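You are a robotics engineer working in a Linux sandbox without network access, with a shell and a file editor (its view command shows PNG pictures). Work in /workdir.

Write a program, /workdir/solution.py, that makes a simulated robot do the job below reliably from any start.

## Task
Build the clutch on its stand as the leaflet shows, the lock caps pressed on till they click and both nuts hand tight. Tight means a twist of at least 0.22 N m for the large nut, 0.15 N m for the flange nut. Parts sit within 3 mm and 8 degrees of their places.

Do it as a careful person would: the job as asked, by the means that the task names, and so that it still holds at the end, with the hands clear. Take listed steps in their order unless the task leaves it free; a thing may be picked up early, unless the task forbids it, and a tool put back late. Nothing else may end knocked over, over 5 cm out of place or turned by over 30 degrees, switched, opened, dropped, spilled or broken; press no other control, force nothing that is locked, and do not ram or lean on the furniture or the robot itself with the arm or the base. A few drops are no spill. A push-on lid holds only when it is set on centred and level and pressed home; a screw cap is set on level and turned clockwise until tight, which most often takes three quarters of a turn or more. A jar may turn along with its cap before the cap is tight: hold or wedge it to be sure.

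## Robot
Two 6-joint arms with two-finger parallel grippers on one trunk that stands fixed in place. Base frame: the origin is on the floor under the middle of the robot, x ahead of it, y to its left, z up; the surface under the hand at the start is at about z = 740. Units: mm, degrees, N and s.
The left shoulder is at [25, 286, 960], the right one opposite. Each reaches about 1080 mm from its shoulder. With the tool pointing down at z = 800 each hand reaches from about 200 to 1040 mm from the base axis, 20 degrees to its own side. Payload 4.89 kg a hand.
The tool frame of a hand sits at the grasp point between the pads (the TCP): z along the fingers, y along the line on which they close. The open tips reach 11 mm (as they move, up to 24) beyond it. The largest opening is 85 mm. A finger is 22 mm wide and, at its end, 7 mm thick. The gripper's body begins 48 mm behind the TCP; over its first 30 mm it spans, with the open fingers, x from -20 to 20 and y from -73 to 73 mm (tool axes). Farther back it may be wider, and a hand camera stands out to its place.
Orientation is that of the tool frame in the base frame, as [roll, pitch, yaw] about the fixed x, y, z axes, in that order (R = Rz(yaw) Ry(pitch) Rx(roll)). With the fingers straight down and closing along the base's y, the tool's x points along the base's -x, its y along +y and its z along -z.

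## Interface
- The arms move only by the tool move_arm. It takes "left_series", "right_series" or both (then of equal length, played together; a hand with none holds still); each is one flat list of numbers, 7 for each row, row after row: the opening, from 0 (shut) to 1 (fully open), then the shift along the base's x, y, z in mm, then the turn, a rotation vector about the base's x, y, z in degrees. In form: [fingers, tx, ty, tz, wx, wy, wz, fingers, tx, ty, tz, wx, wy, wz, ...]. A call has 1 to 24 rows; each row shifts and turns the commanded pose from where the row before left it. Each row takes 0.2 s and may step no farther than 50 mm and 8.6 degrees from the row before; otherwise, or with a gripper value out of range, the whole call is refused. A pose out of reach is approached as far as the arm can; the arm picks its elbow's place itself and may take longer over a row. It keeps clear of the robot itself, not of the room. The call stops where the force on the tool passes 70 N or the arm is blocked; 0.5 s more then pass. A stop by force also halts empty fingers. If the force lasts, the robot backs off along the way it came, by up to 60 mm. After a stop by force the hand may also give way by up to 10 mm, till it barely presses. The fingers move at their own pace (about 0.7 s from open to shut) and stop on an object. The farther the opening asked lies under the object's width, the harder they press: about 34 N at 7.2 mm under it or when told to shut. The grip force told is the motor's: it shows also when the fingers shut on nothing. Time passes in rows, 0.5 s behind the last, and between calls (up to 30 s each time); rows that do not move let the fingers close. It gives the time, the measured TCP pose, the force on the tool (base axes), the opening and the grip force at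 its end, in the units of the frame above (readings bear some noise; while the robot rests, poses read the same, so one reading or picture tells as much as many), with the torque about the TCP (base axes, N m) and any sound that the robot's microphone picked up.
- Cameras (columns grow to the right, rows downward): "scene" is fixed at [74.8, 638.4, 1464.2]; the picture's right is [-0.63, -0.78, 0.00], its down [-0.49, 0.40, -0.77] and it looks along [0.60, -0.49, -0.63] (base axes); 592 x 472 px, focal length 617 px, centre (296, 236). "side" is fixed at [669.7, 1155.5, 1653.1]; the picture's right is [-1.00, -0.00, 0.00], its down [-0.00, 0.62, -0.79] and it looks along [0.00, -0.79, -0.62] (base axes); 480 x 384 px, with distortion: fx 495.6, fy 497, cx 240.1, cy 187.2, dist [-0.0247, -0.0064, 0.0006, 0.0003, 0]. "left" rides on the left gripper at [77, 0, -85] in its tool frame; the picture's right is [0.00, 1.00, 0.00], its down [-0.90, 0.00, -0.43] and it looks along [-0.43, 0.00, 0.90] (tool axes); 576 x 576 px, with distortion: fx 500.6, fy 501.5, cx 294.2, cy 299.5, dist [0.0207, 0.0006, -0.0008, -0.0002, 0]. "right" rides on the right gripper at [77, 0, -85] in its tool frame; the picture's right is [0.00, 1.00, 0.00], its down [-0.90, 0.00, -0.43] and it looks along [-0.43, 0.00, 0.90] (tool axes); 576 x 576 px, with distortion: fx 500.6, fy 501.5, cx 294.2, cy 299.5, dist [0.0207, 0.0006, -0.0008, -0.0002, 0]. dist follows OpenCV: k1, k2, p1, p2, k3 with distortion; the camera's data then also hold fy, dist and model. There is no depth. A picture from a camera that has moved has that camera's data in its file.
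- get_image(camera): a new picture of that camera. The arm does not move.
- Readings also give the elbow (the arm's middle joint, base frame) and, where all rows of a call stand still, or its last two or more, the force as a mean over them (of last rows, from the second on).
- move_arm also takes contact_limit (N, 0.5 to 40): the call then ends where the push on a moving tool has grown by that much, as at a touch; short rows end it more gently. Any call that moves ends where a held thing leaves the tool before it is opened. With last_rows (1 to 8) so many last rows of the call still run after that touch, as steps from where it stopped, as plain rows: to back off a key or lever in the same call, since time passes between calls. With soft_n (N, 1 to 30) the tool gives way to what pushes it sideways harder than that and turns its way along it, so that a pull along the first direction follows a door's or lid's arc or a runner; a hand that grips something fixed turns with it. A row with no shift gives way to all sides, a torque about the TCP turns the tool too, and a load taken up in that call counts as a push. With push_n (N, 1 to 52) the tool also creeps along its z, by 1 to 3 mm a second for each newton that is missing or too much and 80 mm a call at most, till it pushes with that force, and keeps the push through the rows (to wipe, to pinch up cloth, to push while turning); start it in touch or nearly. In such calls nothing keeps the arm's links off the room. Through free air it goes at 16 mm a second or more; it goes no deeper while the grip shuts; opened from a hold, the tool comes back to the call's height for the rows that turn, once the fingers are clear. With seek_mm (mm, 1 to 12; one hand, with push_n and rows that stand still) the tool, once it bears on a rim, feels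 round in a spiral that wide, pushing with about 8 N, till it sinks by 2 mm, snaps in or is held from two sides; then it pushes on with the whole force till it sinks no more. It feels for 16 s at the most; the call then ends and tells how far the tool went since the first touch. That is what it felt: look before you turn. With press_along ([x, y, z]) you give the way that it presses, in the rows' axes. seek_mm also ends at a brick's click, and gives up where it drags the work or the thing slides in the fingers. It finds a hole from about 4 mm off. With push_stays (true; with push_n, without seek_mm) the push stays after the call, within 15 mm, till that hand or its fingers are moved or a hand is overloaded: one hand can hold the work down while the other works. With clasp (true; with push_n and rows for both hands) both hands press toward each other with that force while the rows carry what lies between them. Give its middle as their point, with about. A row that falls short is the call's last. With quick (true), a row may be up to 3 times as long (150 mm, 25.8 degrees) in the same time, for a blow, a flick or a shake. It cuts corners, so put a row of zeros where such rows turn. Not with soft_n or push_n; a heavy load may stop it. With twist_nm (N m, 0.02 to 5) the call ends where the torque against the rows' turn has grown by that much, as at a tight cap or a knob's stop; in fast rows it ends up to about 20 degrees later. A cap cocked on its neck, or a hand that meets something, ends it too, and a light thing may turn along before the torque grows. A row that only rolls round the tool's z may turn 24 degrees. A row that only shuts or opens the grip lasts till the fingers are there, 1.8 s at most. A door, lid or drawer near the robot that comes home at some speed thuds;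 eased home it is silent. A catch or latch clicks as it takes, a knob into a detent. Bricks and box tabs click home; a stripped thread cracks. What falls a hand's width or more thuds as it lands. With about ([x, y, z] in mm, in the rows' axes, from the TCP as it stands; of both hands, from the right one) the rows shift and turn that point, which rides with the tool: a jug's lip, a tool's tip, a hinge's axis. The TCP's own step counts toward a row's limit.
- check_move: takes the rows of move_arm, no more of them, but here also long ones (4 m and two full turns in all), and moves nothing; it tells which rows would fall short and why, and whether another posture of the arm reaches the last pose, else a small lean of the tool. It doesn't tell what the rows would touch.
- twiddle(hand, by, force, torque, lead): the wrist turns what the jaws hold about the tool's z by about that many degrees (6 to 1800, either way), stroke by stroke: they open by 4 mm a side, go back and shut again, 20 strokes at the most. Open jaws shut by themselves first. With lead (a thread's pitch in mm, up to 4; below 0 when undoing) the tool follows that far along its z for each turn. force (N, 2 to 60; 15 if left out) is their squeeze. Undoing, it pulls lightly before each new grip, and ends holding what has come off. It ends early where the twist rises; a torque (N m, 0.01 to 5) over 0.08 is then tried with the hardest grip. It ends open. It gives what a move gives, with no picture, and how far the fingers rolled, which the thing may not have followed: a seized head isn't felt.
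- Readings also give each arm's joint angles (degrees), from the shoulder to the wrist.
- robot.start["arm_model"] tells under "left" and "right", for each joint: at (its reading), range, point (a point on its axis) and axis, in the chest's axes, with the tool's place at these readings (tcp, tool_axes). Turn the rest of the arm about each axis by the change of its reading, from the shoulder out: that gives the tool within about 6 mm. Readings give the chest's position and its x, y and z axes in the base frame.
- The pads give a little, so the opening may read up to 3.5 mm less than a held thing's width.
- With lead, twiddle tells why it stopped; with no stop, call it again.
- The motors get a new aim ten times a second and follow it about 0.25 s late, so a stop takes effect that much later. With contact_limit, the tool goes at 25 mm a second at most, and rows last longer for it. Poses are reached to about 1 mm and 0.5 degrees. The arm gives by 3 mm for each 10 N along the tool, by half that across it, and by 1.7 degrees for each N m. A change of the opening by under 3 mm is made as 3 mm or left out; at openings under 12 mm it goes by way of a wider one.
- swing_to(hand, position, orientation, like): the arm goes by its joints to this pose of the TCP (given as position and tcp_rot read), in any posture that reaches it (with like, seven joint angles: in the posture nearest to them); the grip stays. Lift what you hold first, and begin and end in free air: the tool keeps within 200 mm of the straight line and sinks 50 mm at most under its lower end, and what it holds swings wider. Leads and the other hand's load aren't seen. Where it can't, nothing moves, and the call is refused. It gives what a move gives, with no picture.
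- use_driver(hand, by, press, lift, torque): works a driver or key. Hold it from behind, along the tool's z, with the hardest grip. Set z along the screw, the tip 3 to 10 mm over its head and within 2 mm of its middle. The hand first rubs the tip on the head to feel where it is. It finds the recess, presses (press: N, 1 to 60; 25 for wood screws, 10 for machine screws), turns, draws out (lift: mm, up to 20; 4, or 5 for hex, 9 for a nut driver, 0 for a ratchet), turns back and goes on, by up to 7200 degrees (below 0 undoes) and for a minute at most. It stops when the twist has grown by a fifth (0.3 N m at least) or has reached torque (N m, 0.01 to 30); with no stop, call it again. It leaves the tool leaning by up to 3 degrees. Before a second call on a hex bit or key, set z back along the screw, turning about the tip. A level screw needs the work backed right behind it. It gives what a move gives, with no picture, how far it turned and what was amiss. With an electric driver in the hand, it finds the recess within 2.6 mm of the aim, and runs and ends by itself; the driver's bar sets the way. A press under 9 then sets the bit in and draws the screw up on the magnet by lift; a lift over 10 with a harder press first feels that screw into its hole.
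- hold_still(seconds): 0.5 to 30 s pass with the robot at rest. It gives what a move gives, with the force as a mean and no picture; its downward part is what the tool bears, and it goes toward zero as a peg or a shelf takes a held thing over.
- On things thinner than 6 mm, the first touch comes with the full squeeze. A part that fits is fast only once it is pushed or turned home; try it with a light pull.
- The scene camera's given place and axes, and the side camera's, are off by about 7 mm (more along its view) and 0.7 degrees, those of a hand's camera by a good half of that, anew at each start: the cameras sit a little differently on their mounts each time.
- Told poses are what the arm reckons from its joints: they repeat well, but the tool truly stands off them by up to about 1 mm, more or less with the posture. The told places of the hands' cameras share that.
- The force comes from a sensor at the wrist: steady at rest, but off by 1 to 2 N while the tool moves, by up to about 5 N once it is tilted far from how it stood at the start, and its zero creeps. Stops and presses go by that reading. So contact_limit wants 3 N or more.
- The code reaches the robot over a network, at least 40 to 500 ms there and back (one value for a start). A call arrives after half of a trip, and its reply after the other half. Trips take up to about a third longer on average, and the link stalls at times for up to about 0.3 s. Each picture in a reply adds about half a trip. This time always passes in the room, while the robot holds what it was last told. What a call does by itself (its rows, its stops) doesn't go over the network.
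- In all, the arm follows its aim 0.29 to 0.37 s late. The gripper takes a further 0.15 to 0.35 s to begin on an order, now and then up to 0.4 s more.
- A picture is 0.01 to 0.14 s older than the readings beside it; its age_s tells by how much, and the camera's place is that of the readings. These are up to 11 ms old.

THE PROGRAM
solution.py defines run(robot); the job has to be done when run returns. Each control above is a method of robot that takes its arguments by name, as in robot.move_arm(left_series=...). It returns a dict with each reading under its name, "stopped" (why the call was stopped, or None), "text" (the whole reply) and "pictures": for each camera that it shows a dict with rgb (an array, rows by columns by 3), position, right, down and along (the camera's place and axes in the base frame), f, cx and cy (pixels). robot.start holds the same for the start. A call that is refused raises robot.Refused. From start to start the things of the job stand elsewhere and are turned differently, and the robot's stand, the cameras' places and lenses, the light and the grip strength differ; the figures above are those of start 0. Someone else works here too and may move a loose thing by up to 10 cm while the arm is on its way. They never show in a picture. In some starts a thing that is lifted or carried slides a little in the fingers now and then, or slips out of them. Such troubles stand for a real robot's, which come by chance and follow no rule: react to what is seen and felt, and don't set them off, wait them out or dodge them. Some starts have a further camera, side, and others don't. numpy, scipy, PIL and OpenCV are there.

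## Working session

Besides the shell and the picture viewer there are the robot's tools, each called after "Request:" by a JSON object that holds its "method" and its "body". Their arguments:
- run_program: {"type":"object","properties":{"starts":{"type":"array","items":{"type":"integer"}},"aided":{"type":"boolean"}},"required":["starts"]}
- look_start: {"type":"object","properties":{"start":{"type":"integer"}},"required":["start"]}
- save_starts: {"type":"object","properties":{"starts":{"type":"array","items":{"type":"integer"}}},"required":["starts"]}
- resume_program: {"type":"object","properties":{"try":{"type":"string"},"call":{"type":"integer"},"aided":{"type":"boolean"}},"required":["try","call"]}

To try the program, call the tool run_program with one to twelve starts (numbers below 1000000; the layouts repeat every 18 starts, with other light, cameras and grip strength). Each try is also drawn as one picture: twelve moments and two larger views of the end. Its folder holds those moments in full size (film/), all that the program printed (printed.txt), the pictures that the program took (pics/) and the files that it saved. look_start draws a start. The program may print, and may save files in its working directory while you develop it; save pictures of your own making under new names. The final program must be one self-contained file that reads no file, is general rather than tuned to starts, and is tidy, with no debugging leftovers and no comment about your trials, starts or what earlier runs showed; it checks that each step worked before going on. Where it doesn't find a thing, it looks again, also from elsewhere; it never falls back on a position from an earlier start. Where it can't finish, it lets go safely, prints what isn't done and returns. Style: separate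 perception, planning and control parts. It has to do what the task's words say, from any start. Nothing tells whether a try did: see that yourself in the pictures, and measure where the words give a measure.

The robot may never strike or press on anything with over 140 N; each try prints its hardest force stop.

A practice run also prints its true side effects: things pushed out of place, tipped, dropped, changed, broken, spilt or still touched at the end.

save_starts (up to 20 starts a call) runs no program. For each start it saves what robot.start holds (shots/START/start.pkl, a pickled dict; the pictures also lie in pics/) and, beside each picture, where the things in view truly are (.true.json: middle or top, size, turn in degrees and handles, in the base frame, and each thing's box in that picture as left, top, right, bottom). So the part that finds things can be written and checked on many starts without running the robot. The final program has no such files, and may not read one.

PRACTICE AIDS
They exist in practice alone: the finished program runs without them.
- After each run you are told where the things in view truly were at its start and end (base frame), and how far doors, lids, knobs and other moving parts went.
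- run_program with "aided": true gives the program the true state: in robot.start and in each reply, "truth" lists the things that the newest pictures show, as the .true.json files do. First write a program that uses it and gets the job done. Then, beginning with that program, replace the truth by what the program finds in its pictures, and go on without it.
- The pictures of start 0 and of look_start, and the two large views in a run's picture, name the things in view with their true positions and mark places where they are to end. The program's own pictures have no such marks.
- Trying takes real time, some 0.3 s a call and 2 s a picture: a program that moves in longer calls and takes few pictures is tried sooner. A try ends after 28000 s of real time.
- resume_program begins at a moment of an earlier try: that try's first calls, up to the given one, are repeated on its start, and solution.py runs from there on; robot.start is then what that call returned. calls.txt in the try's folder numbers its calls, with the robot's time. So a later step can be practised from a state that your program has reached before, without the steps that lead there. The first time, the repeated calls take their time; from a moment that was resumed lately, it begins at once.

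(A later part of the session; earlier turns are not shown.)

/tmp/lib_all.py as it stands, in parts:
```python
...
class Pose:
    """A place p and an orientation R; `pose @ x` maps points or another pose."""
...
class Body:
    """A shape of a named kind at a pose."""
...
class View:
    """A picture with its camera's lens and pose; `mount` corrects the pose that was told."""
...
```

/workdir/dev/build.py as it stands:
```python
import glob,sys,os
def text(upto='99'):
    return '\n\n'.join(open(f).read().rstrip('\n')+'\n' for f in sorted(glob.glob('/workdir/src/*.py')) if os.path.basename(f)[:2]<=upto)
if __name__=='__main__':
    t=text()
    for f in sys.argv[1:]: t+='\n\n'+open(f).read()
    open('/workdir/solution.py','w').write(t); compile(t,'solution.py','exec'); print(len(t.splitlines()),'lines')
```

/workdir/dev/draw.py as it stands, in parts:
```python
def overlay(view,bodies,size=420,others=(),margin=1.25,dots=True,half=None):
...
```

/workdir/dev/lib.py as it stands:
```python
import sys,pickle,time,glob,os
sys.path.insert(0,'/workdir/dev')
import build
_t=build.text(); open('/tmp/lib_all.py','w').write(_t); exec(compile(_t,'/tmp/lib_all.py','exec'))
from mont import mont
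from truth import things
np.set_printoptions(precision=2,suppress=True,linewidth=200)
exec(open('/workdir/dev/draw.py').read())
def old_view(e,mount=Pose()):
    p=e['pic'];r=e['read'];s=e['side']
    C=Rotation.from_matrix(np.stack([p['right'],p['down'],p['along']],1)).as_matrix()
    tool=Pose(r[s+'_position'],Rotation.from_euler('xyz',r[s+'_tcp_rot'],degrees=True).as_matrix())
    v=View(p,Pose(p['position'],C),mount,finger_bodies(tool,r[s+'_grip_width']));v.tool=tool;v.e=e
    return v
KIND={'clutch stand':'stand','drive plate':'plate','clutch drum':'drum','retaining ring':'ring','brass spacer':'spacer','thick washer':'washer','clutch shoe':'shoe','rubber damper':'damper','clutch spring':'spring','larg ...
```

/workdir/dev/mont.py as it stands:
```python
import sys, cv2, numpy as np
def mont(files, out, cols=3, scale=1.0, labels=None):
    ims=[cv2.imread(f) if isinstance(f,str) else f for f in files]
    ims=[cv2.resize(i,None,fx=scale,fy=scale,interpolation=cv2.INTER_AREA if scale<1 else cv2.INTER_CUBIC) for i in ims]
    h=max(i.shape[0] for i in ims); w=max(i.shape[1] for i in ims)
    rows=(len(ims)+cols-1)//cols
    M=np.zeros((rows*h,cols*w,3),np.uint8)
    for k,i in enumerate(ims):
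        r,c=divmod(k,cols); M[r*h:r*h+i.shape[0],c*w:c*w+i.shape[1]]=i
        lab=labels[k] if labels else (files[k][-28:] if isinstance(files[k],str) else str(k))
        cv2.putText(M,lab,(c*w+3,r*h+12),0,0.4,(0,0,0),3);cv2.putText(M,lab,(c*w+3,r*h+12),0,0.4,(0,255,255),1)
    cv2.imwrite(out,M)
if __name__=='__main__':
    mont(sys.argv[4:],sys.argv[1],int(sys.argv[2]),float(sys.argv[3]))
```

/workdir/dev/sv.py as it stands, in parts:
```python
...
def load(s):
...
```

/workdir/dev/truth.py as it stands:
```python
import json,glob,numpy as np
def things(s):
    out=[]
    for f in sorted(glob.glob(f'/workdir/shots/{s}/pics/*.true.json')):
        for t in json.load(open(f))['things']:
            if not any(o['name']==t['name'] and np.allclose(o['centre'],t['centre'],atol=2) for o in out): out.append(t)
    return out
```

View /workdir/view/a.png

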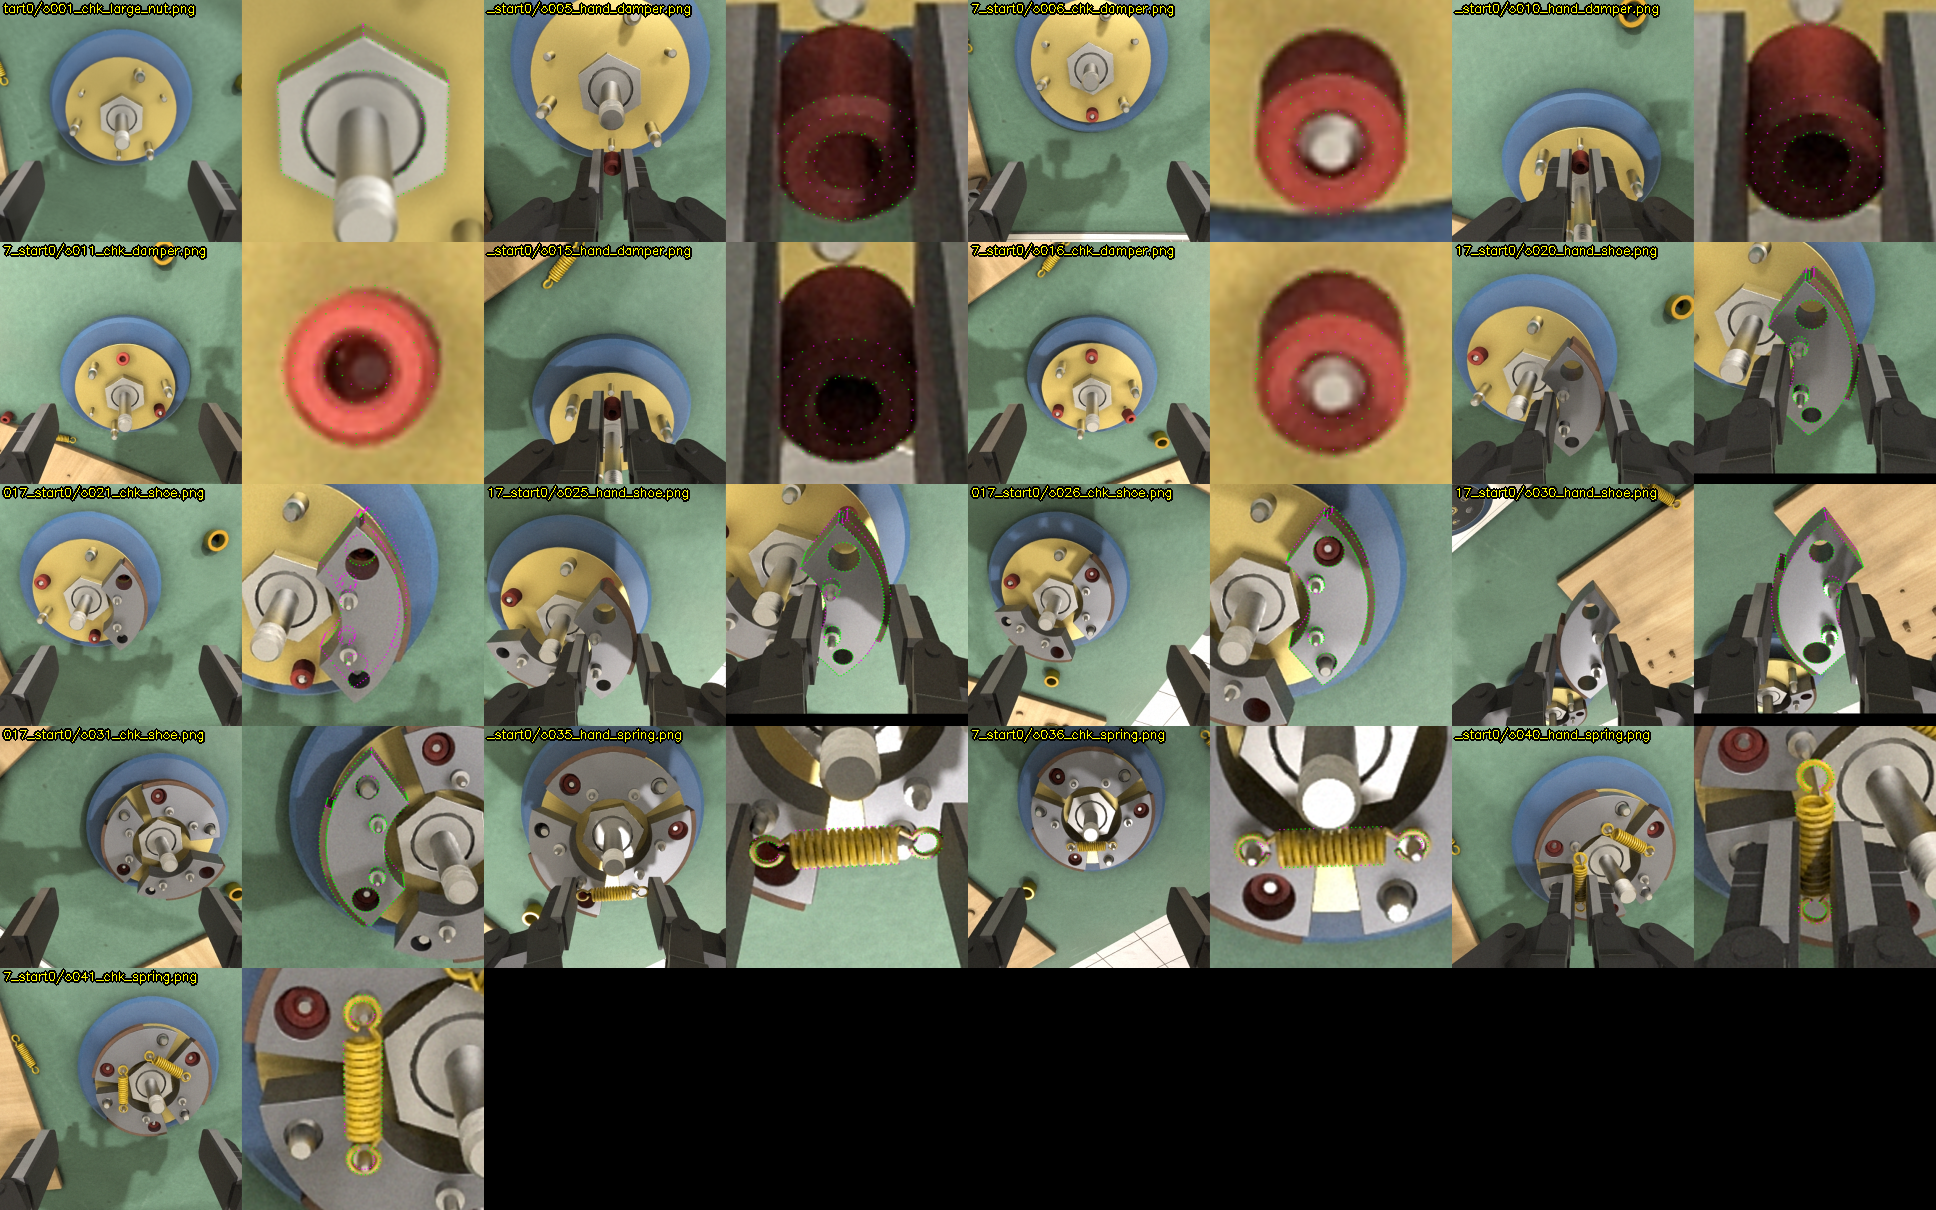

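```bash
cd /workdir && cat >> dev/lib.py <<'E'
_P0=pickle.load(open('/workdir/shots/0/start.pkl','rb'))['pictures']['left']
def kept(f):
    d=pickle.load(open(f,'rb'));v=View({**_P0,'rgb':d['rgb']},Pose(*d['pose']),Pose(),[Body('finger',Pose(*x)) for x in d['fingers']])
    B=lambda L:[Body(k,Pose(p,R)) for k,p,R in L]
    return v,B(d['bodies']),B(d['others'])
E
cat > /tmp/t6.py <<'E'
import sys;sys.path.insert(0,'/workdir/dev')
from lib import *
D='/workdir/runs/017_start0/';ims=[]
for a,b in zip(sorted(glob.glob(D+'*see_damper.pkl')),sorted(glob.glob(D+'*grip_damper.pkl'))):
    v0,(b0,),_=kept(a);v,(b1,),_=kept(b);v.rgb=(255*(v.rgb/255)**.55).astype(np.uint8)
    ims+=[overlay(v0,[b0],480),overlay(v,[b0],480,dots=0),overlay(v,[b0],480),overlay(v,[b1],480)]
mont(ims[:8],'/workdir/view/a.png',4,1)
E
python3 /tmp/t6.py
```

```text
(no output)
```

View /workdir/view/a.png

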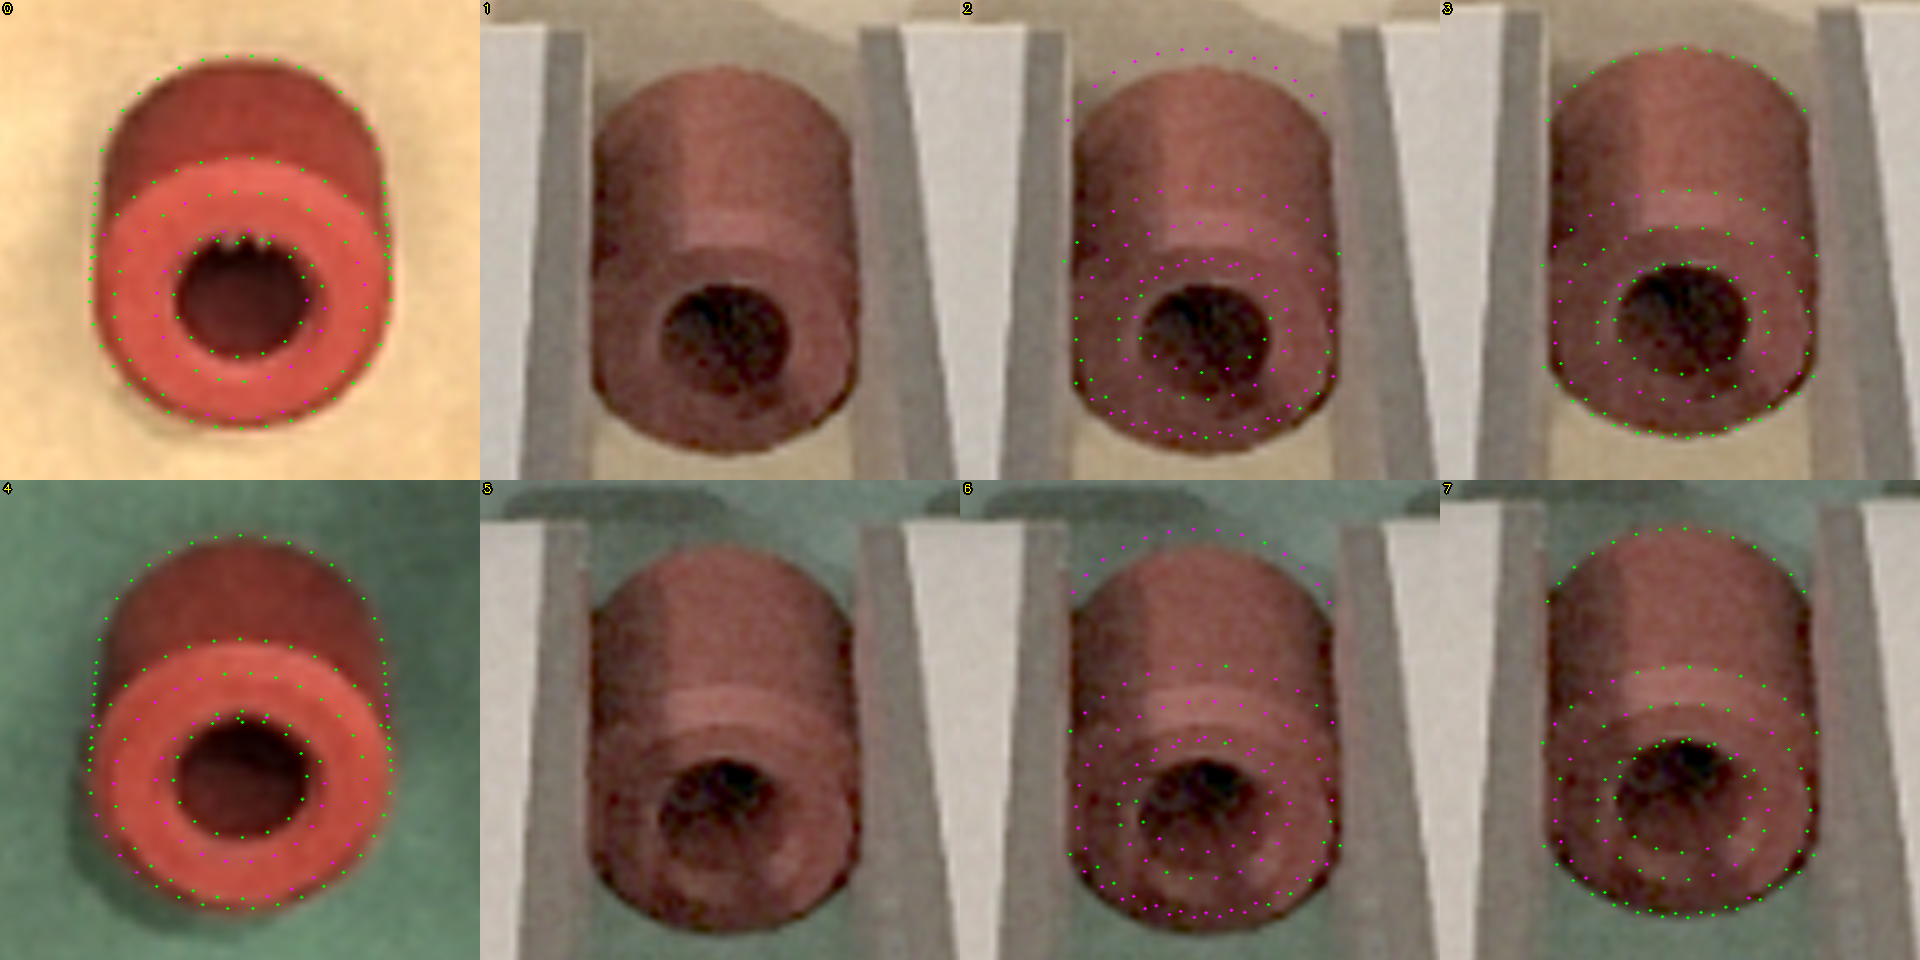

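```bash
cd /workdir && ls && wc -l src/*.py dev/*.py
```

```text
data
dev
pics
runs
shots
solution.py
src
start0
view
   13 src/00_head.py
   92 src/10_geometry.py
  213 src/20_shapes.py
  113 src/22_parts.py
  204 src/30_vision.py
   64 src/40_reach.py
   82 src/50_control.py
   39 dev/ba.py
   47 dev/base0.py
    7 dev/build.py
    4 dev/c0.py
   33 dev/draw.py
   20 dev/lib.py
   62 dev/m0.py
   14 dev/mont.py
   17 dev/mosaic0.py
   92 dev/ph.py
    9 dev/showlog.py
   19 dev/sv.py
    7 dev/truth.py
   13 dev/x1.py
   26 dev/x2.py
 1190 total
```

```bash
cd /workdir && cat src/00_head.py src/10_geometry.py src/20_shapes.py src/22_parts.py
```

```text
"""Builds the centrifugal clutch on its stand in the order of the leaflet.

Parts of this file: geometry, models of the parts, perception, planning, control, and the job.
Lengths are in mm, angles in degrees, forces in N.
"""
from dataclasses import dataclass, field
from functools import cached_property

import cv2
import numpy as np
from scipy import ndimage
from scipy.optimize import least_squares
from scipy.spatial.transform import Rotation
# ======================================================================================
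# Geometry
# ======================================================================================

X, Y, Z = np.eye(3)


def length(v):
    return np.linalg.norm(v, axis=-1)


def unit(v):
    v = np.asarray(v, float)
    return v / np.maximum(length(v)[..., None], 1e-9)


def dot(a, b):
    return np.sum(a * b, axis=-1)


def turn(vector):
    """The rotation matrix of a rotation vector."""
    return cv2.Rodrigues(np.radians(np.asarray(vector, float)))[0]


def turn_vector(matrix):
    return Rotation.from_matrix(matrix).as_rotvec(degrees=True)


def swing(a, b):
    """The shortest rotation vector that takes direction a to direction b."""
    axis = np.cross(a, b)
    return unit(axis) * np.degrees(np.arctan2(length(axis), dot(a, b)))


def polar(radius, angle, z=0.0):
    angle = np.radians(angle)
    return np.stack(np.broadcast_arrays(radius * np.cos(angle), radius * np.sin(angle), z), -1)


def bearing(v):
    return np.degrees(np.arctan2(v[1], v[0]))


def wrap(angle, period=360.0):
    return (angle + period / 2) % period - period / 2


def flat(v):
    return np.asarray(v, float) * (1, 1, 0)


class Pose:
    """A place p and an orientation R; `pose @ x` maps points or another pose."""

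    def __init__(self, p=(0, 0, 0), R=None):
        self.p = np.array(p, float)
        self.R = np.eye(3) if R is None else R

    def __matmul__(self, other):
        if isinstance(other, Pose):
            return Pose(self @ other.p, self.R @ other.R)
        return np.asarray(other, float) @ self.R.T + self.p

    def inverse(self):
        return Pose(-self.p @ self.R, self.R.T)

    def local(self, points):
        return (points - self.p) @ self.R

    def moved(self, shift):
        return Pose(self.p + shift, self.R)

    def turned(self, vector, about):
        R = turn(vector)
        return Pose(about + R @ (self.p - about), R @ self.R)

    @property
    def axis(self):
        return self.R[:, 2]

    @property
    def yaw(self):
        return bearing(turn(swing(self.axis, Z)) @ self.R[:, 0])

    @property
    def tilt(self):
        return np.degrees(np.arccos(np.clip(self.R[2, 2], -1, 1)))


def upright(p, yaw=0.0):
    return Pose(p, turn(Z * yaw))
# ======================================================================================
# Models: shapes with edges to look for and a body that hides and hinders
# ======================================================================================

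class Shape:
    """A rigid body, built up of turned and extruded pieces."""

    CELL = 0.25

    def __init__(self, spacing=1.0):
        self.spacing = spacing
        self._creases = []      # point, tangent, normals of the two faces, hollow, weight
        self._tubes = []        # point on the axis, tangent, radius, weight
        self._fills = []        # functions that give the lowest and highest z over x, y
        self._bores = []
        self._skin = []

    def _angles(self, radius):
        count = int(np.clip(2 * np.pi * radius / self.spacing, 12, 120))
        return np.arange(count) * 360 / count

    def _along(self, a, b, spacing=None):
        count = max(1, round(length(b - a) / (spacing or self.spacing)))
        return a + (b - a) * ((np.arange(count) + 0.5) / count)[:, None]

    def _crease(self, points, tangent, one, other, hollow=False, weight=1.0):
        columns = np.broadcast_arrays(points, tangent, one, other)
        self._creases.append(np.hstack([*columns, np.tile([hollow, weight], (len(points), 1))]))

    def _tube(self, points, tangent, radius, weight=1.0):
        columns = np.broadcast_arrays(points, tangent)
        self._tubes.append(np.hstack([*columns, np.tile([radius, weight], (len(points), 1))]))

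    def lathe(self, profile, at=(0, 0, 0)):
        """Adds a turned piece: corners (r, z, weight of that edge), outward, up and inward."""
        at, profile = np.array(at, float), np.array(profile, float)
        corners = profile[:, :2]
        ahead = np.roll(corners, -1, 0)
        for k, (r, z, weight) in enumerate(profile):
            into, out = unit(corners[k] - corners[k - 1]), unit(ahead[k] - corners[k])
            angles = self._angles(r)
            if weight > 0:
                self._crease(at + polar(r, angles, z), polar(1, angles + 90),
                             polar(into[1], angles, -into[0]), polar(out[1], angles, -out[0]),
                             into[0] * out[1] < into[1] * out[0], weight)
            if out[1] > 0.999 and ahead[k, 1] - z > 2.5:
                self._tube(self._along(at + Z * z, at + Z * ahead[k, 1]), Z, r)
            for ring_r, ring_z in [corners[k], *self._along(corners[k], ahead[k], 3.0)]:
                self._skin.append(at + polar(ring_r, self._angles(ring_r), ring_z))

        def fill(x, y):
            r = np.hypot(x - at[0], y - at[1])
            low, high = np.full(r.shape, np.inf), np.full(r.shape, -np.inf)
            for (r0, z0), (r1, z1) in zip(corners, ahead):
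                if r0 != r1:
                    over = (r >= min(r0, r1)) & (r <= max(r0, r1))
                    z = at[2] + z0 + (r[over] - r0) * (z1 - z0) / (r1 - r0)
                    low[over], high[over] = np.minimum(low[over], z), np.maximum(high[over], z)
            return low, high

        self._fills.append(fill)
        return self

    def prism(self, outline, low, high, foot=0.5):
        """Adds a piece with upright sides over an anticlockwise outline."""
        outline = flat(outline)
        for before, a, b in zip(np.roll(outline, 1, 0), outline, np.roll(outline, -1, 0)):
            points, tangent = self._along(a, b), unit(b - a)
            side, last_side = np.cross(tangent, Z), np.cross(unit(a - before), Z)
            self._crease(points + Z * high, tangent, side, Z)
            self._crease(points + Z * low, tangent, side, -Z, weight=foot)
            if side @ last_side < 0.7:
                self._crease(self._along(a + Z * low, a + Z * high), Z, side, last_side, weight=foot)
            for z in np.linspace(low, high, 2 + int((high - low) / 4)):
                self._skin.append(np.vstack([a, points]) + Z * z)

        def fill(x, y):
            mask = np.zeros(x.shape, np.uint8)
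            cells = (outline[:, 1::-1] - (y[0, 0], x[0, 0])) / self.CELL
            cv2.fillPoly(mask, [np.round(cells).astype(np.int32)], 1)
            return np.where(mask, low, np.inf), np.where(mask, high, -np.inf)

        self._fills.append(fill)
        return self

    def bore(self, at, radius, low, high, weight=1.0, foot=0.3):
        """Drills a hole through all pieces."""
        angles = self._angles(radius)
        for z, face, share in ((high, Z, 1.0), (low, -Z, foot)):
            self._crease(flat(at) + polar(radius, angles, z), polar(1, angles + 90),
                         polar(-1, angles), face, weight=weight * share)
        self._bores.append((at[0], at[1], radius))
        return self

    def wire(self, path, radius, weight=1.0):
        """Adds a round rod along a level path."""
        pieces = [(self._along(a, b), unit(b - a)) for a, b in zip(path[:-1], path[1:])]
        for points, tangent in pieces:
            self._tube(points, tangent, radius, weight)
            self._skin += [points + turn(tangent * a) @ Z * radius for a in range(0, 360, 30)]

        def fill(x, y):
            gap = np.full(x.shape, np.inf)
            for a, b in zip(path[:-1], path[1:]):
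                tx, ty, _ = unit(b - a)
                run, off = (x - a[0]) * tx + (y - a[1]) * ty, (y - a[1]) * tx - (x - a[0]) * ty
                beside = (run > -self.CELL) & (run < length(b - a) + self.CELL)
                gap = np.where(beside, np.minimum(gap, abs(off)), gap)
            half = np.where(gap < radius, np.sqrt(np.maximum(radius ** 2 - gap ** 2, 0)), -np.inf)
            return path[0][2] - half, path[0][2] + half

        self._fills.append(fill)
        return self

    @cached_property
    def creases(self):
        rows = np.vstack(self._creases + [np.zeros((0, 14))])
        return rows[rows[:, 13] > 0]

    @cached_property
    def tubes(self):
        return np.vstack(self._tubes + [np.zeros((0, 8))])

    @cached_property
    def skin(self):
        """Points spread over the surface."""
        return np.unique(np.round(np.vstack(self._skin), 2), axis=0)

    @cached_property
    def box(self):
        return np.array([self.skin.min(0), self.skin.max(0)])

    @cached_property
    def centre(self):
        return self.box.mean(0)

    @cached_property
    def radius(self):
        return length(self.skin - self.centre).max()

    @cached_property
    def _spans(self):
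        """The lowest and highest z of the slightly shrunken body over a grid."""
        x, y = np.meshgrid(*(np.arange(a - 1, b + 1, self.CELL) for a, b in self.box.T[:2]),
                           indexing="ij")
        low, high = np.full(x.shape, np.inf, np.float32), np.full(x.shape, -np.inf, np.float32)
        for fill in self._fills:
            piece_low, piece_high = fill(x, y)
            low[:], high[:] = np.minimum(low, piece_low), np.maximum(high, piece_high)
        for at_x, at_y, radius in self._bores:
            high[np.hypot(x - at_x, y - at_y) < radius] = -np.inf
        return ndimage.maximum_filter(low, 3) + 0.2, ndimage.minimum_filter(high, 3) - 0.2

    def contains(self, points):
        low, high = self._spans
        cells = np.round((points[..., :2] - self.box[0, :2] + 1) / self.CELL).astype(int)
        i, j = (np.clip(cells[..., k], 0, low.shape[k] - 1) for k in (0, 1))
        return (points[..., 2] > low[i, j]) & (points[..., 2] < high[i, j])

    def hides(self, points, eye):
        """Which of the points the body hides from the eye."""
        rays = unit(eye - points)
        walls = (self.box[:, None] - points) / np.where(abs(rays) < 1e-9, 1e-9, rays)
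        enter, leave = np.maximum(walls.min(0).max(1), 0.4), walls.max(0).min(1)
        hidden = enter < leave
        if hidden.any():
            steps = enter[hidden, None] + (leave - enter)[hidden, None] * np.linspace(0, 1, 32) ** 1.5
            way = points[hidden, None] + rays[hidden, None] * steps[..., None]
            hidden[hidden] = self.contains(way).any(1)
        return hidden

    def edges(self, eye):
        """Points, tangents and weights of the edges that show from the eye."""
        creases, tubes = self.creases, self.tubes
        sight = unit(eye - creases[:, :3])
        one, other = dot(sight, creases[:, 6:9]) > 0.03, dot(sight, creases[:, 9:12]) > 0.03
        creases = creases[np.where(creases[:, 12] > 0, one & other, one | other)]
        toward = eye - tubes[:, :3]
        toward -= tubes[:, 3:6] * dot(toward, tubes[:, 3:6])[:, None]
        aslant = length(toward) > tubes[:, 6] + 0.12 * length(eye - tubes[:, :3])
        tubes, toward = tubes[aslant], toward[aslant]
        sine = tubes[:, 6:7] / length(toward)[:, None]
        middle = tubes[:, :3] + unit(toward) * sine * tubes[:, 6:7]
        aside = np.cross(tubes[:, 3:6], unit(toward)) * np.sqrt(1 - sine ** 2) * tubes[:, 6:7]
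        points = np.vstack([creases[:, :3], middle + aside, middle - aside])
        tangents = np.vstack([creases[:, 3:6], tubes[:, 3:6], tubes[:, 3:6]])
        weights = np.concatenate([creases[:, 13], tubes[:, 7], tubes[:, 7]])
        weights = weights * length(np.cross(tangents, unit(eye - points)))
        shown = ~self.hides(points, eye)
        return points[shown], tangents[shown], weights[shown]


@dataclass(eq=False)
class Body:
    """A shape of a named kind at a pose."""
    kind: str
    pose: Pose
    score: float = 0.0

    @property
    def shape(self):
        return SHAPES[self.kind]

    @property
    def centre(self):
        return self.pose @ self.shape.centre

    @property
    def skin(self):
        return self.pose @ self.shape.skin

    def at(self, pose):
        return Body(self.kind, pose, self.score)
# ======================================================================================
# Models: the parts of the clutch, each upright with its underside at z = 0
# ======================================================================================

THIRDS = (0, 120, 240)
PIVOT_CIRCLE, PIVOT_ANGLE = 43.5, 43.0
DAMPER_CIRCLE = 43.1
SHOE_ANGLE = 82.5
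POST_CIRCLE, POST_ANGLE = 31.6, 23.45


def tube_profile(inner, outer, height):
    return [(inner, 0, 0.2), (outer, 0, 0.3), (outer, height, 1.3), (inner, height, 1.3)]


def hexagon(across_flats):
    return polar(across_flats / np.sqrt(3), np.arange(0, 360, 60))


def sector(inner, outer, first, last):
    angles = np.linspace(first, last, 1 + round((last - first) / 4))
    return np.vstack([polar(outer, angles), polar(inner, angles[::-1])])


def stand_shape():
    return Shape(2.0).lathe([
        (0, 0, 0), (75, 0, 0.3), (75, 17, 1), (71, 21, 0.5), (24, 21, 0.5), (24, 34, 1), (13.5, 34, 0.3),
        (13.5, 46.5, 0), (12.75, 47.3, 0.5), (6, 47.3, 0.3), (6, 92.3, 0), (4.8, 93.5, 1), (0, 93.5, 0)])


def plate_shape():
    shape = Shape(1.5).lathe([(14, 0, 0.3), (54, 0, 0.5), (54, 2.7, 0), (53.7, 3, 1), (14.75, 3, 0.5), (14, 2.3, 0)])
    for third in THIRDS:
        shape.lathe([(0, 0, 0), (4.5, 0, 0.5), (4.5, 15.7, 0.5), (3, 15.7, 0), (3, 24.5, 0), (2.3, 25.2, 0.5),
                     (0, 25.2, 0)], polar(PIVOT_CIRCLE, PIVOT_ANGLE + third, 3))
        shape.lathe([(0, 0, 0), (2.5, 0, 0.5), (2.5, 11, 0.5), (2, 11.5, 0), (0, 11.5, 0)],
                    polar(DAMPER_CIRCLE, third, 3))
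    return shape


def shoe_shape():
    shape = Shape(1.5).prism(sector(26, 52, -52, 52), 0, 16)
    shape.prism(sector(52, 55, -20, 50), 1, 15)
    shape.bore(polar(PIVOT_CIRCLE, PIVOT_ANGLE - SHOE_ANGLE), 4.95, 0, 16, weight=2, foot=0)
    shape.bore(polar(DAMPER_CIRCLE, 120 - SHOE_ANGLE), 6.55, 0, 16, weight=2, foot=0)
    for angle in (-POST_ANGLE, POST_ANGLE):
        shape.lathe([(0, 0, 0), (3.6, 0, 0.3), (3.6, 4.4, 0.7), (1.8, 4.4, 0), (1.8, 9, 0), (0.9, 10.2, 0),
                     (0, 10.2, 0)], polar(POST_CIRCLE, angle, 16))
    return shape


def spring_shape():
    """Lies along x, with its axis at z = 0."""
    shape = Shape(1.0).wire(np.array([-12.5 * X, 12.5 * X]), 4.5)
    for end in (-1, 1):
        shape.wire(end * (18.8 * X + polar(3.5, np.linspace(-165, 165, 23))), 0.7)
    return shape


def ring_shape():
    shape = Shape(1.5).lathe([(37.2, 0, 0.5), (52.5, 0, 0.7), (52.5, 10, 1), (51, 10, 0.2), (51, 2, 0), (37.2, 2, 1)])
    for third in THIRDS:
        shape.bore(polar(PIVOT_CIRCLE, third), 3.75, 0, 2, weight=2, foot=0.7)
    return shape


def drum_shape():
    shape = Shape(2.0).lathe([(6.4, 31, 0), (56, 31, 0), (57, 0, 0), (58.9, 0, 0.5), (58.9, 31, 0), (58.15, 33.1, 1),
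                              (13, 34, 0.2), (13, 44.5, 2), (7.1, 44.5, 1), (6.4, 43.7, 1)])
    for angle in range(0, 360, 60):
        shape.bore(polar(34, angle), 6.8, 31, 33.7, weight=0.7, foot=0)
    return shape


def flange_nut_shape():
    shape = Shape().lathe([(0, 0, 0), (12, 0, 0.5), (12, 2, 0.7), (0, 2, 0)])
    return shape.prism(hexagon(18.8), 2, 13, foot=0.2).bore((0, 0, 0), 6.4, 0, 13)


def finger_shape():
    """Its tip is at z = 0, its pad at y = 0; a margin is included."""
    shape = Shape(8.0)
    for half, thick, low, high in ((12, 8, -6, 1), (12, 15, -38, -4), (20, 36, -80, -36)):
        shape.prism(np.array([(-half, -0.3, 0), (half, -0.3, 0), (half, thick, 0), (-half, thick, 0)]), low, high)
    return shape


SHAPES = {
    "stand": stand_shape(),
    "plate": plate_shape(),
    "large nut": Shape(1.5).prism(hexagon(38.8), 0, 10).bore((0, 0, 0), 14.4, 0, 10),
    "damper": Shape().lathe([(2.65, 0.8, 0.7), (3.35, 0, 0.4), (5, 0, 0.4), (6, 1, 1), (6, 11, 1), (5, 12, 0.4),
                             (3.35, 12, 0.4), (2.65, 11.2, 0.7)]),
    "shoe": shoe_shape(),
    "spring": spring_shape(),
    "ring": ring_shape(),
    "cap": Shape().lathe([(3.3, 0, 1), (6, 0, 0.5), (6, 7.2, 0), (5.6, 8, 1.5), (0, 8, 0), (0, 7, 0), (3.3, 7, 0)]),
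    "spacer": Shape().lathe(tube_profile(6.3, 10, 14)),
    "drum": drum_shape(),
    "washer": Shape().lathe(tube_profile(6.3, 13, 3)),
    "flange nut": flange_nut_shape(),
    "finger": finger_shape(),
}


def tip_reach(width):
    """How far the finger tips reach beyond the TCP at an opening."""
    return np.sqrt(57.5 ** 2 - (width / 2 - 5.7) ** 2) - 33.0


def finger_bodies(tool, width):
    return [Body("finger", tool @ upright((0, 0, 0), yaw) @ Pose((0, width / 2, tip_reach(width))))
            for yaw in (0, 180)]
```

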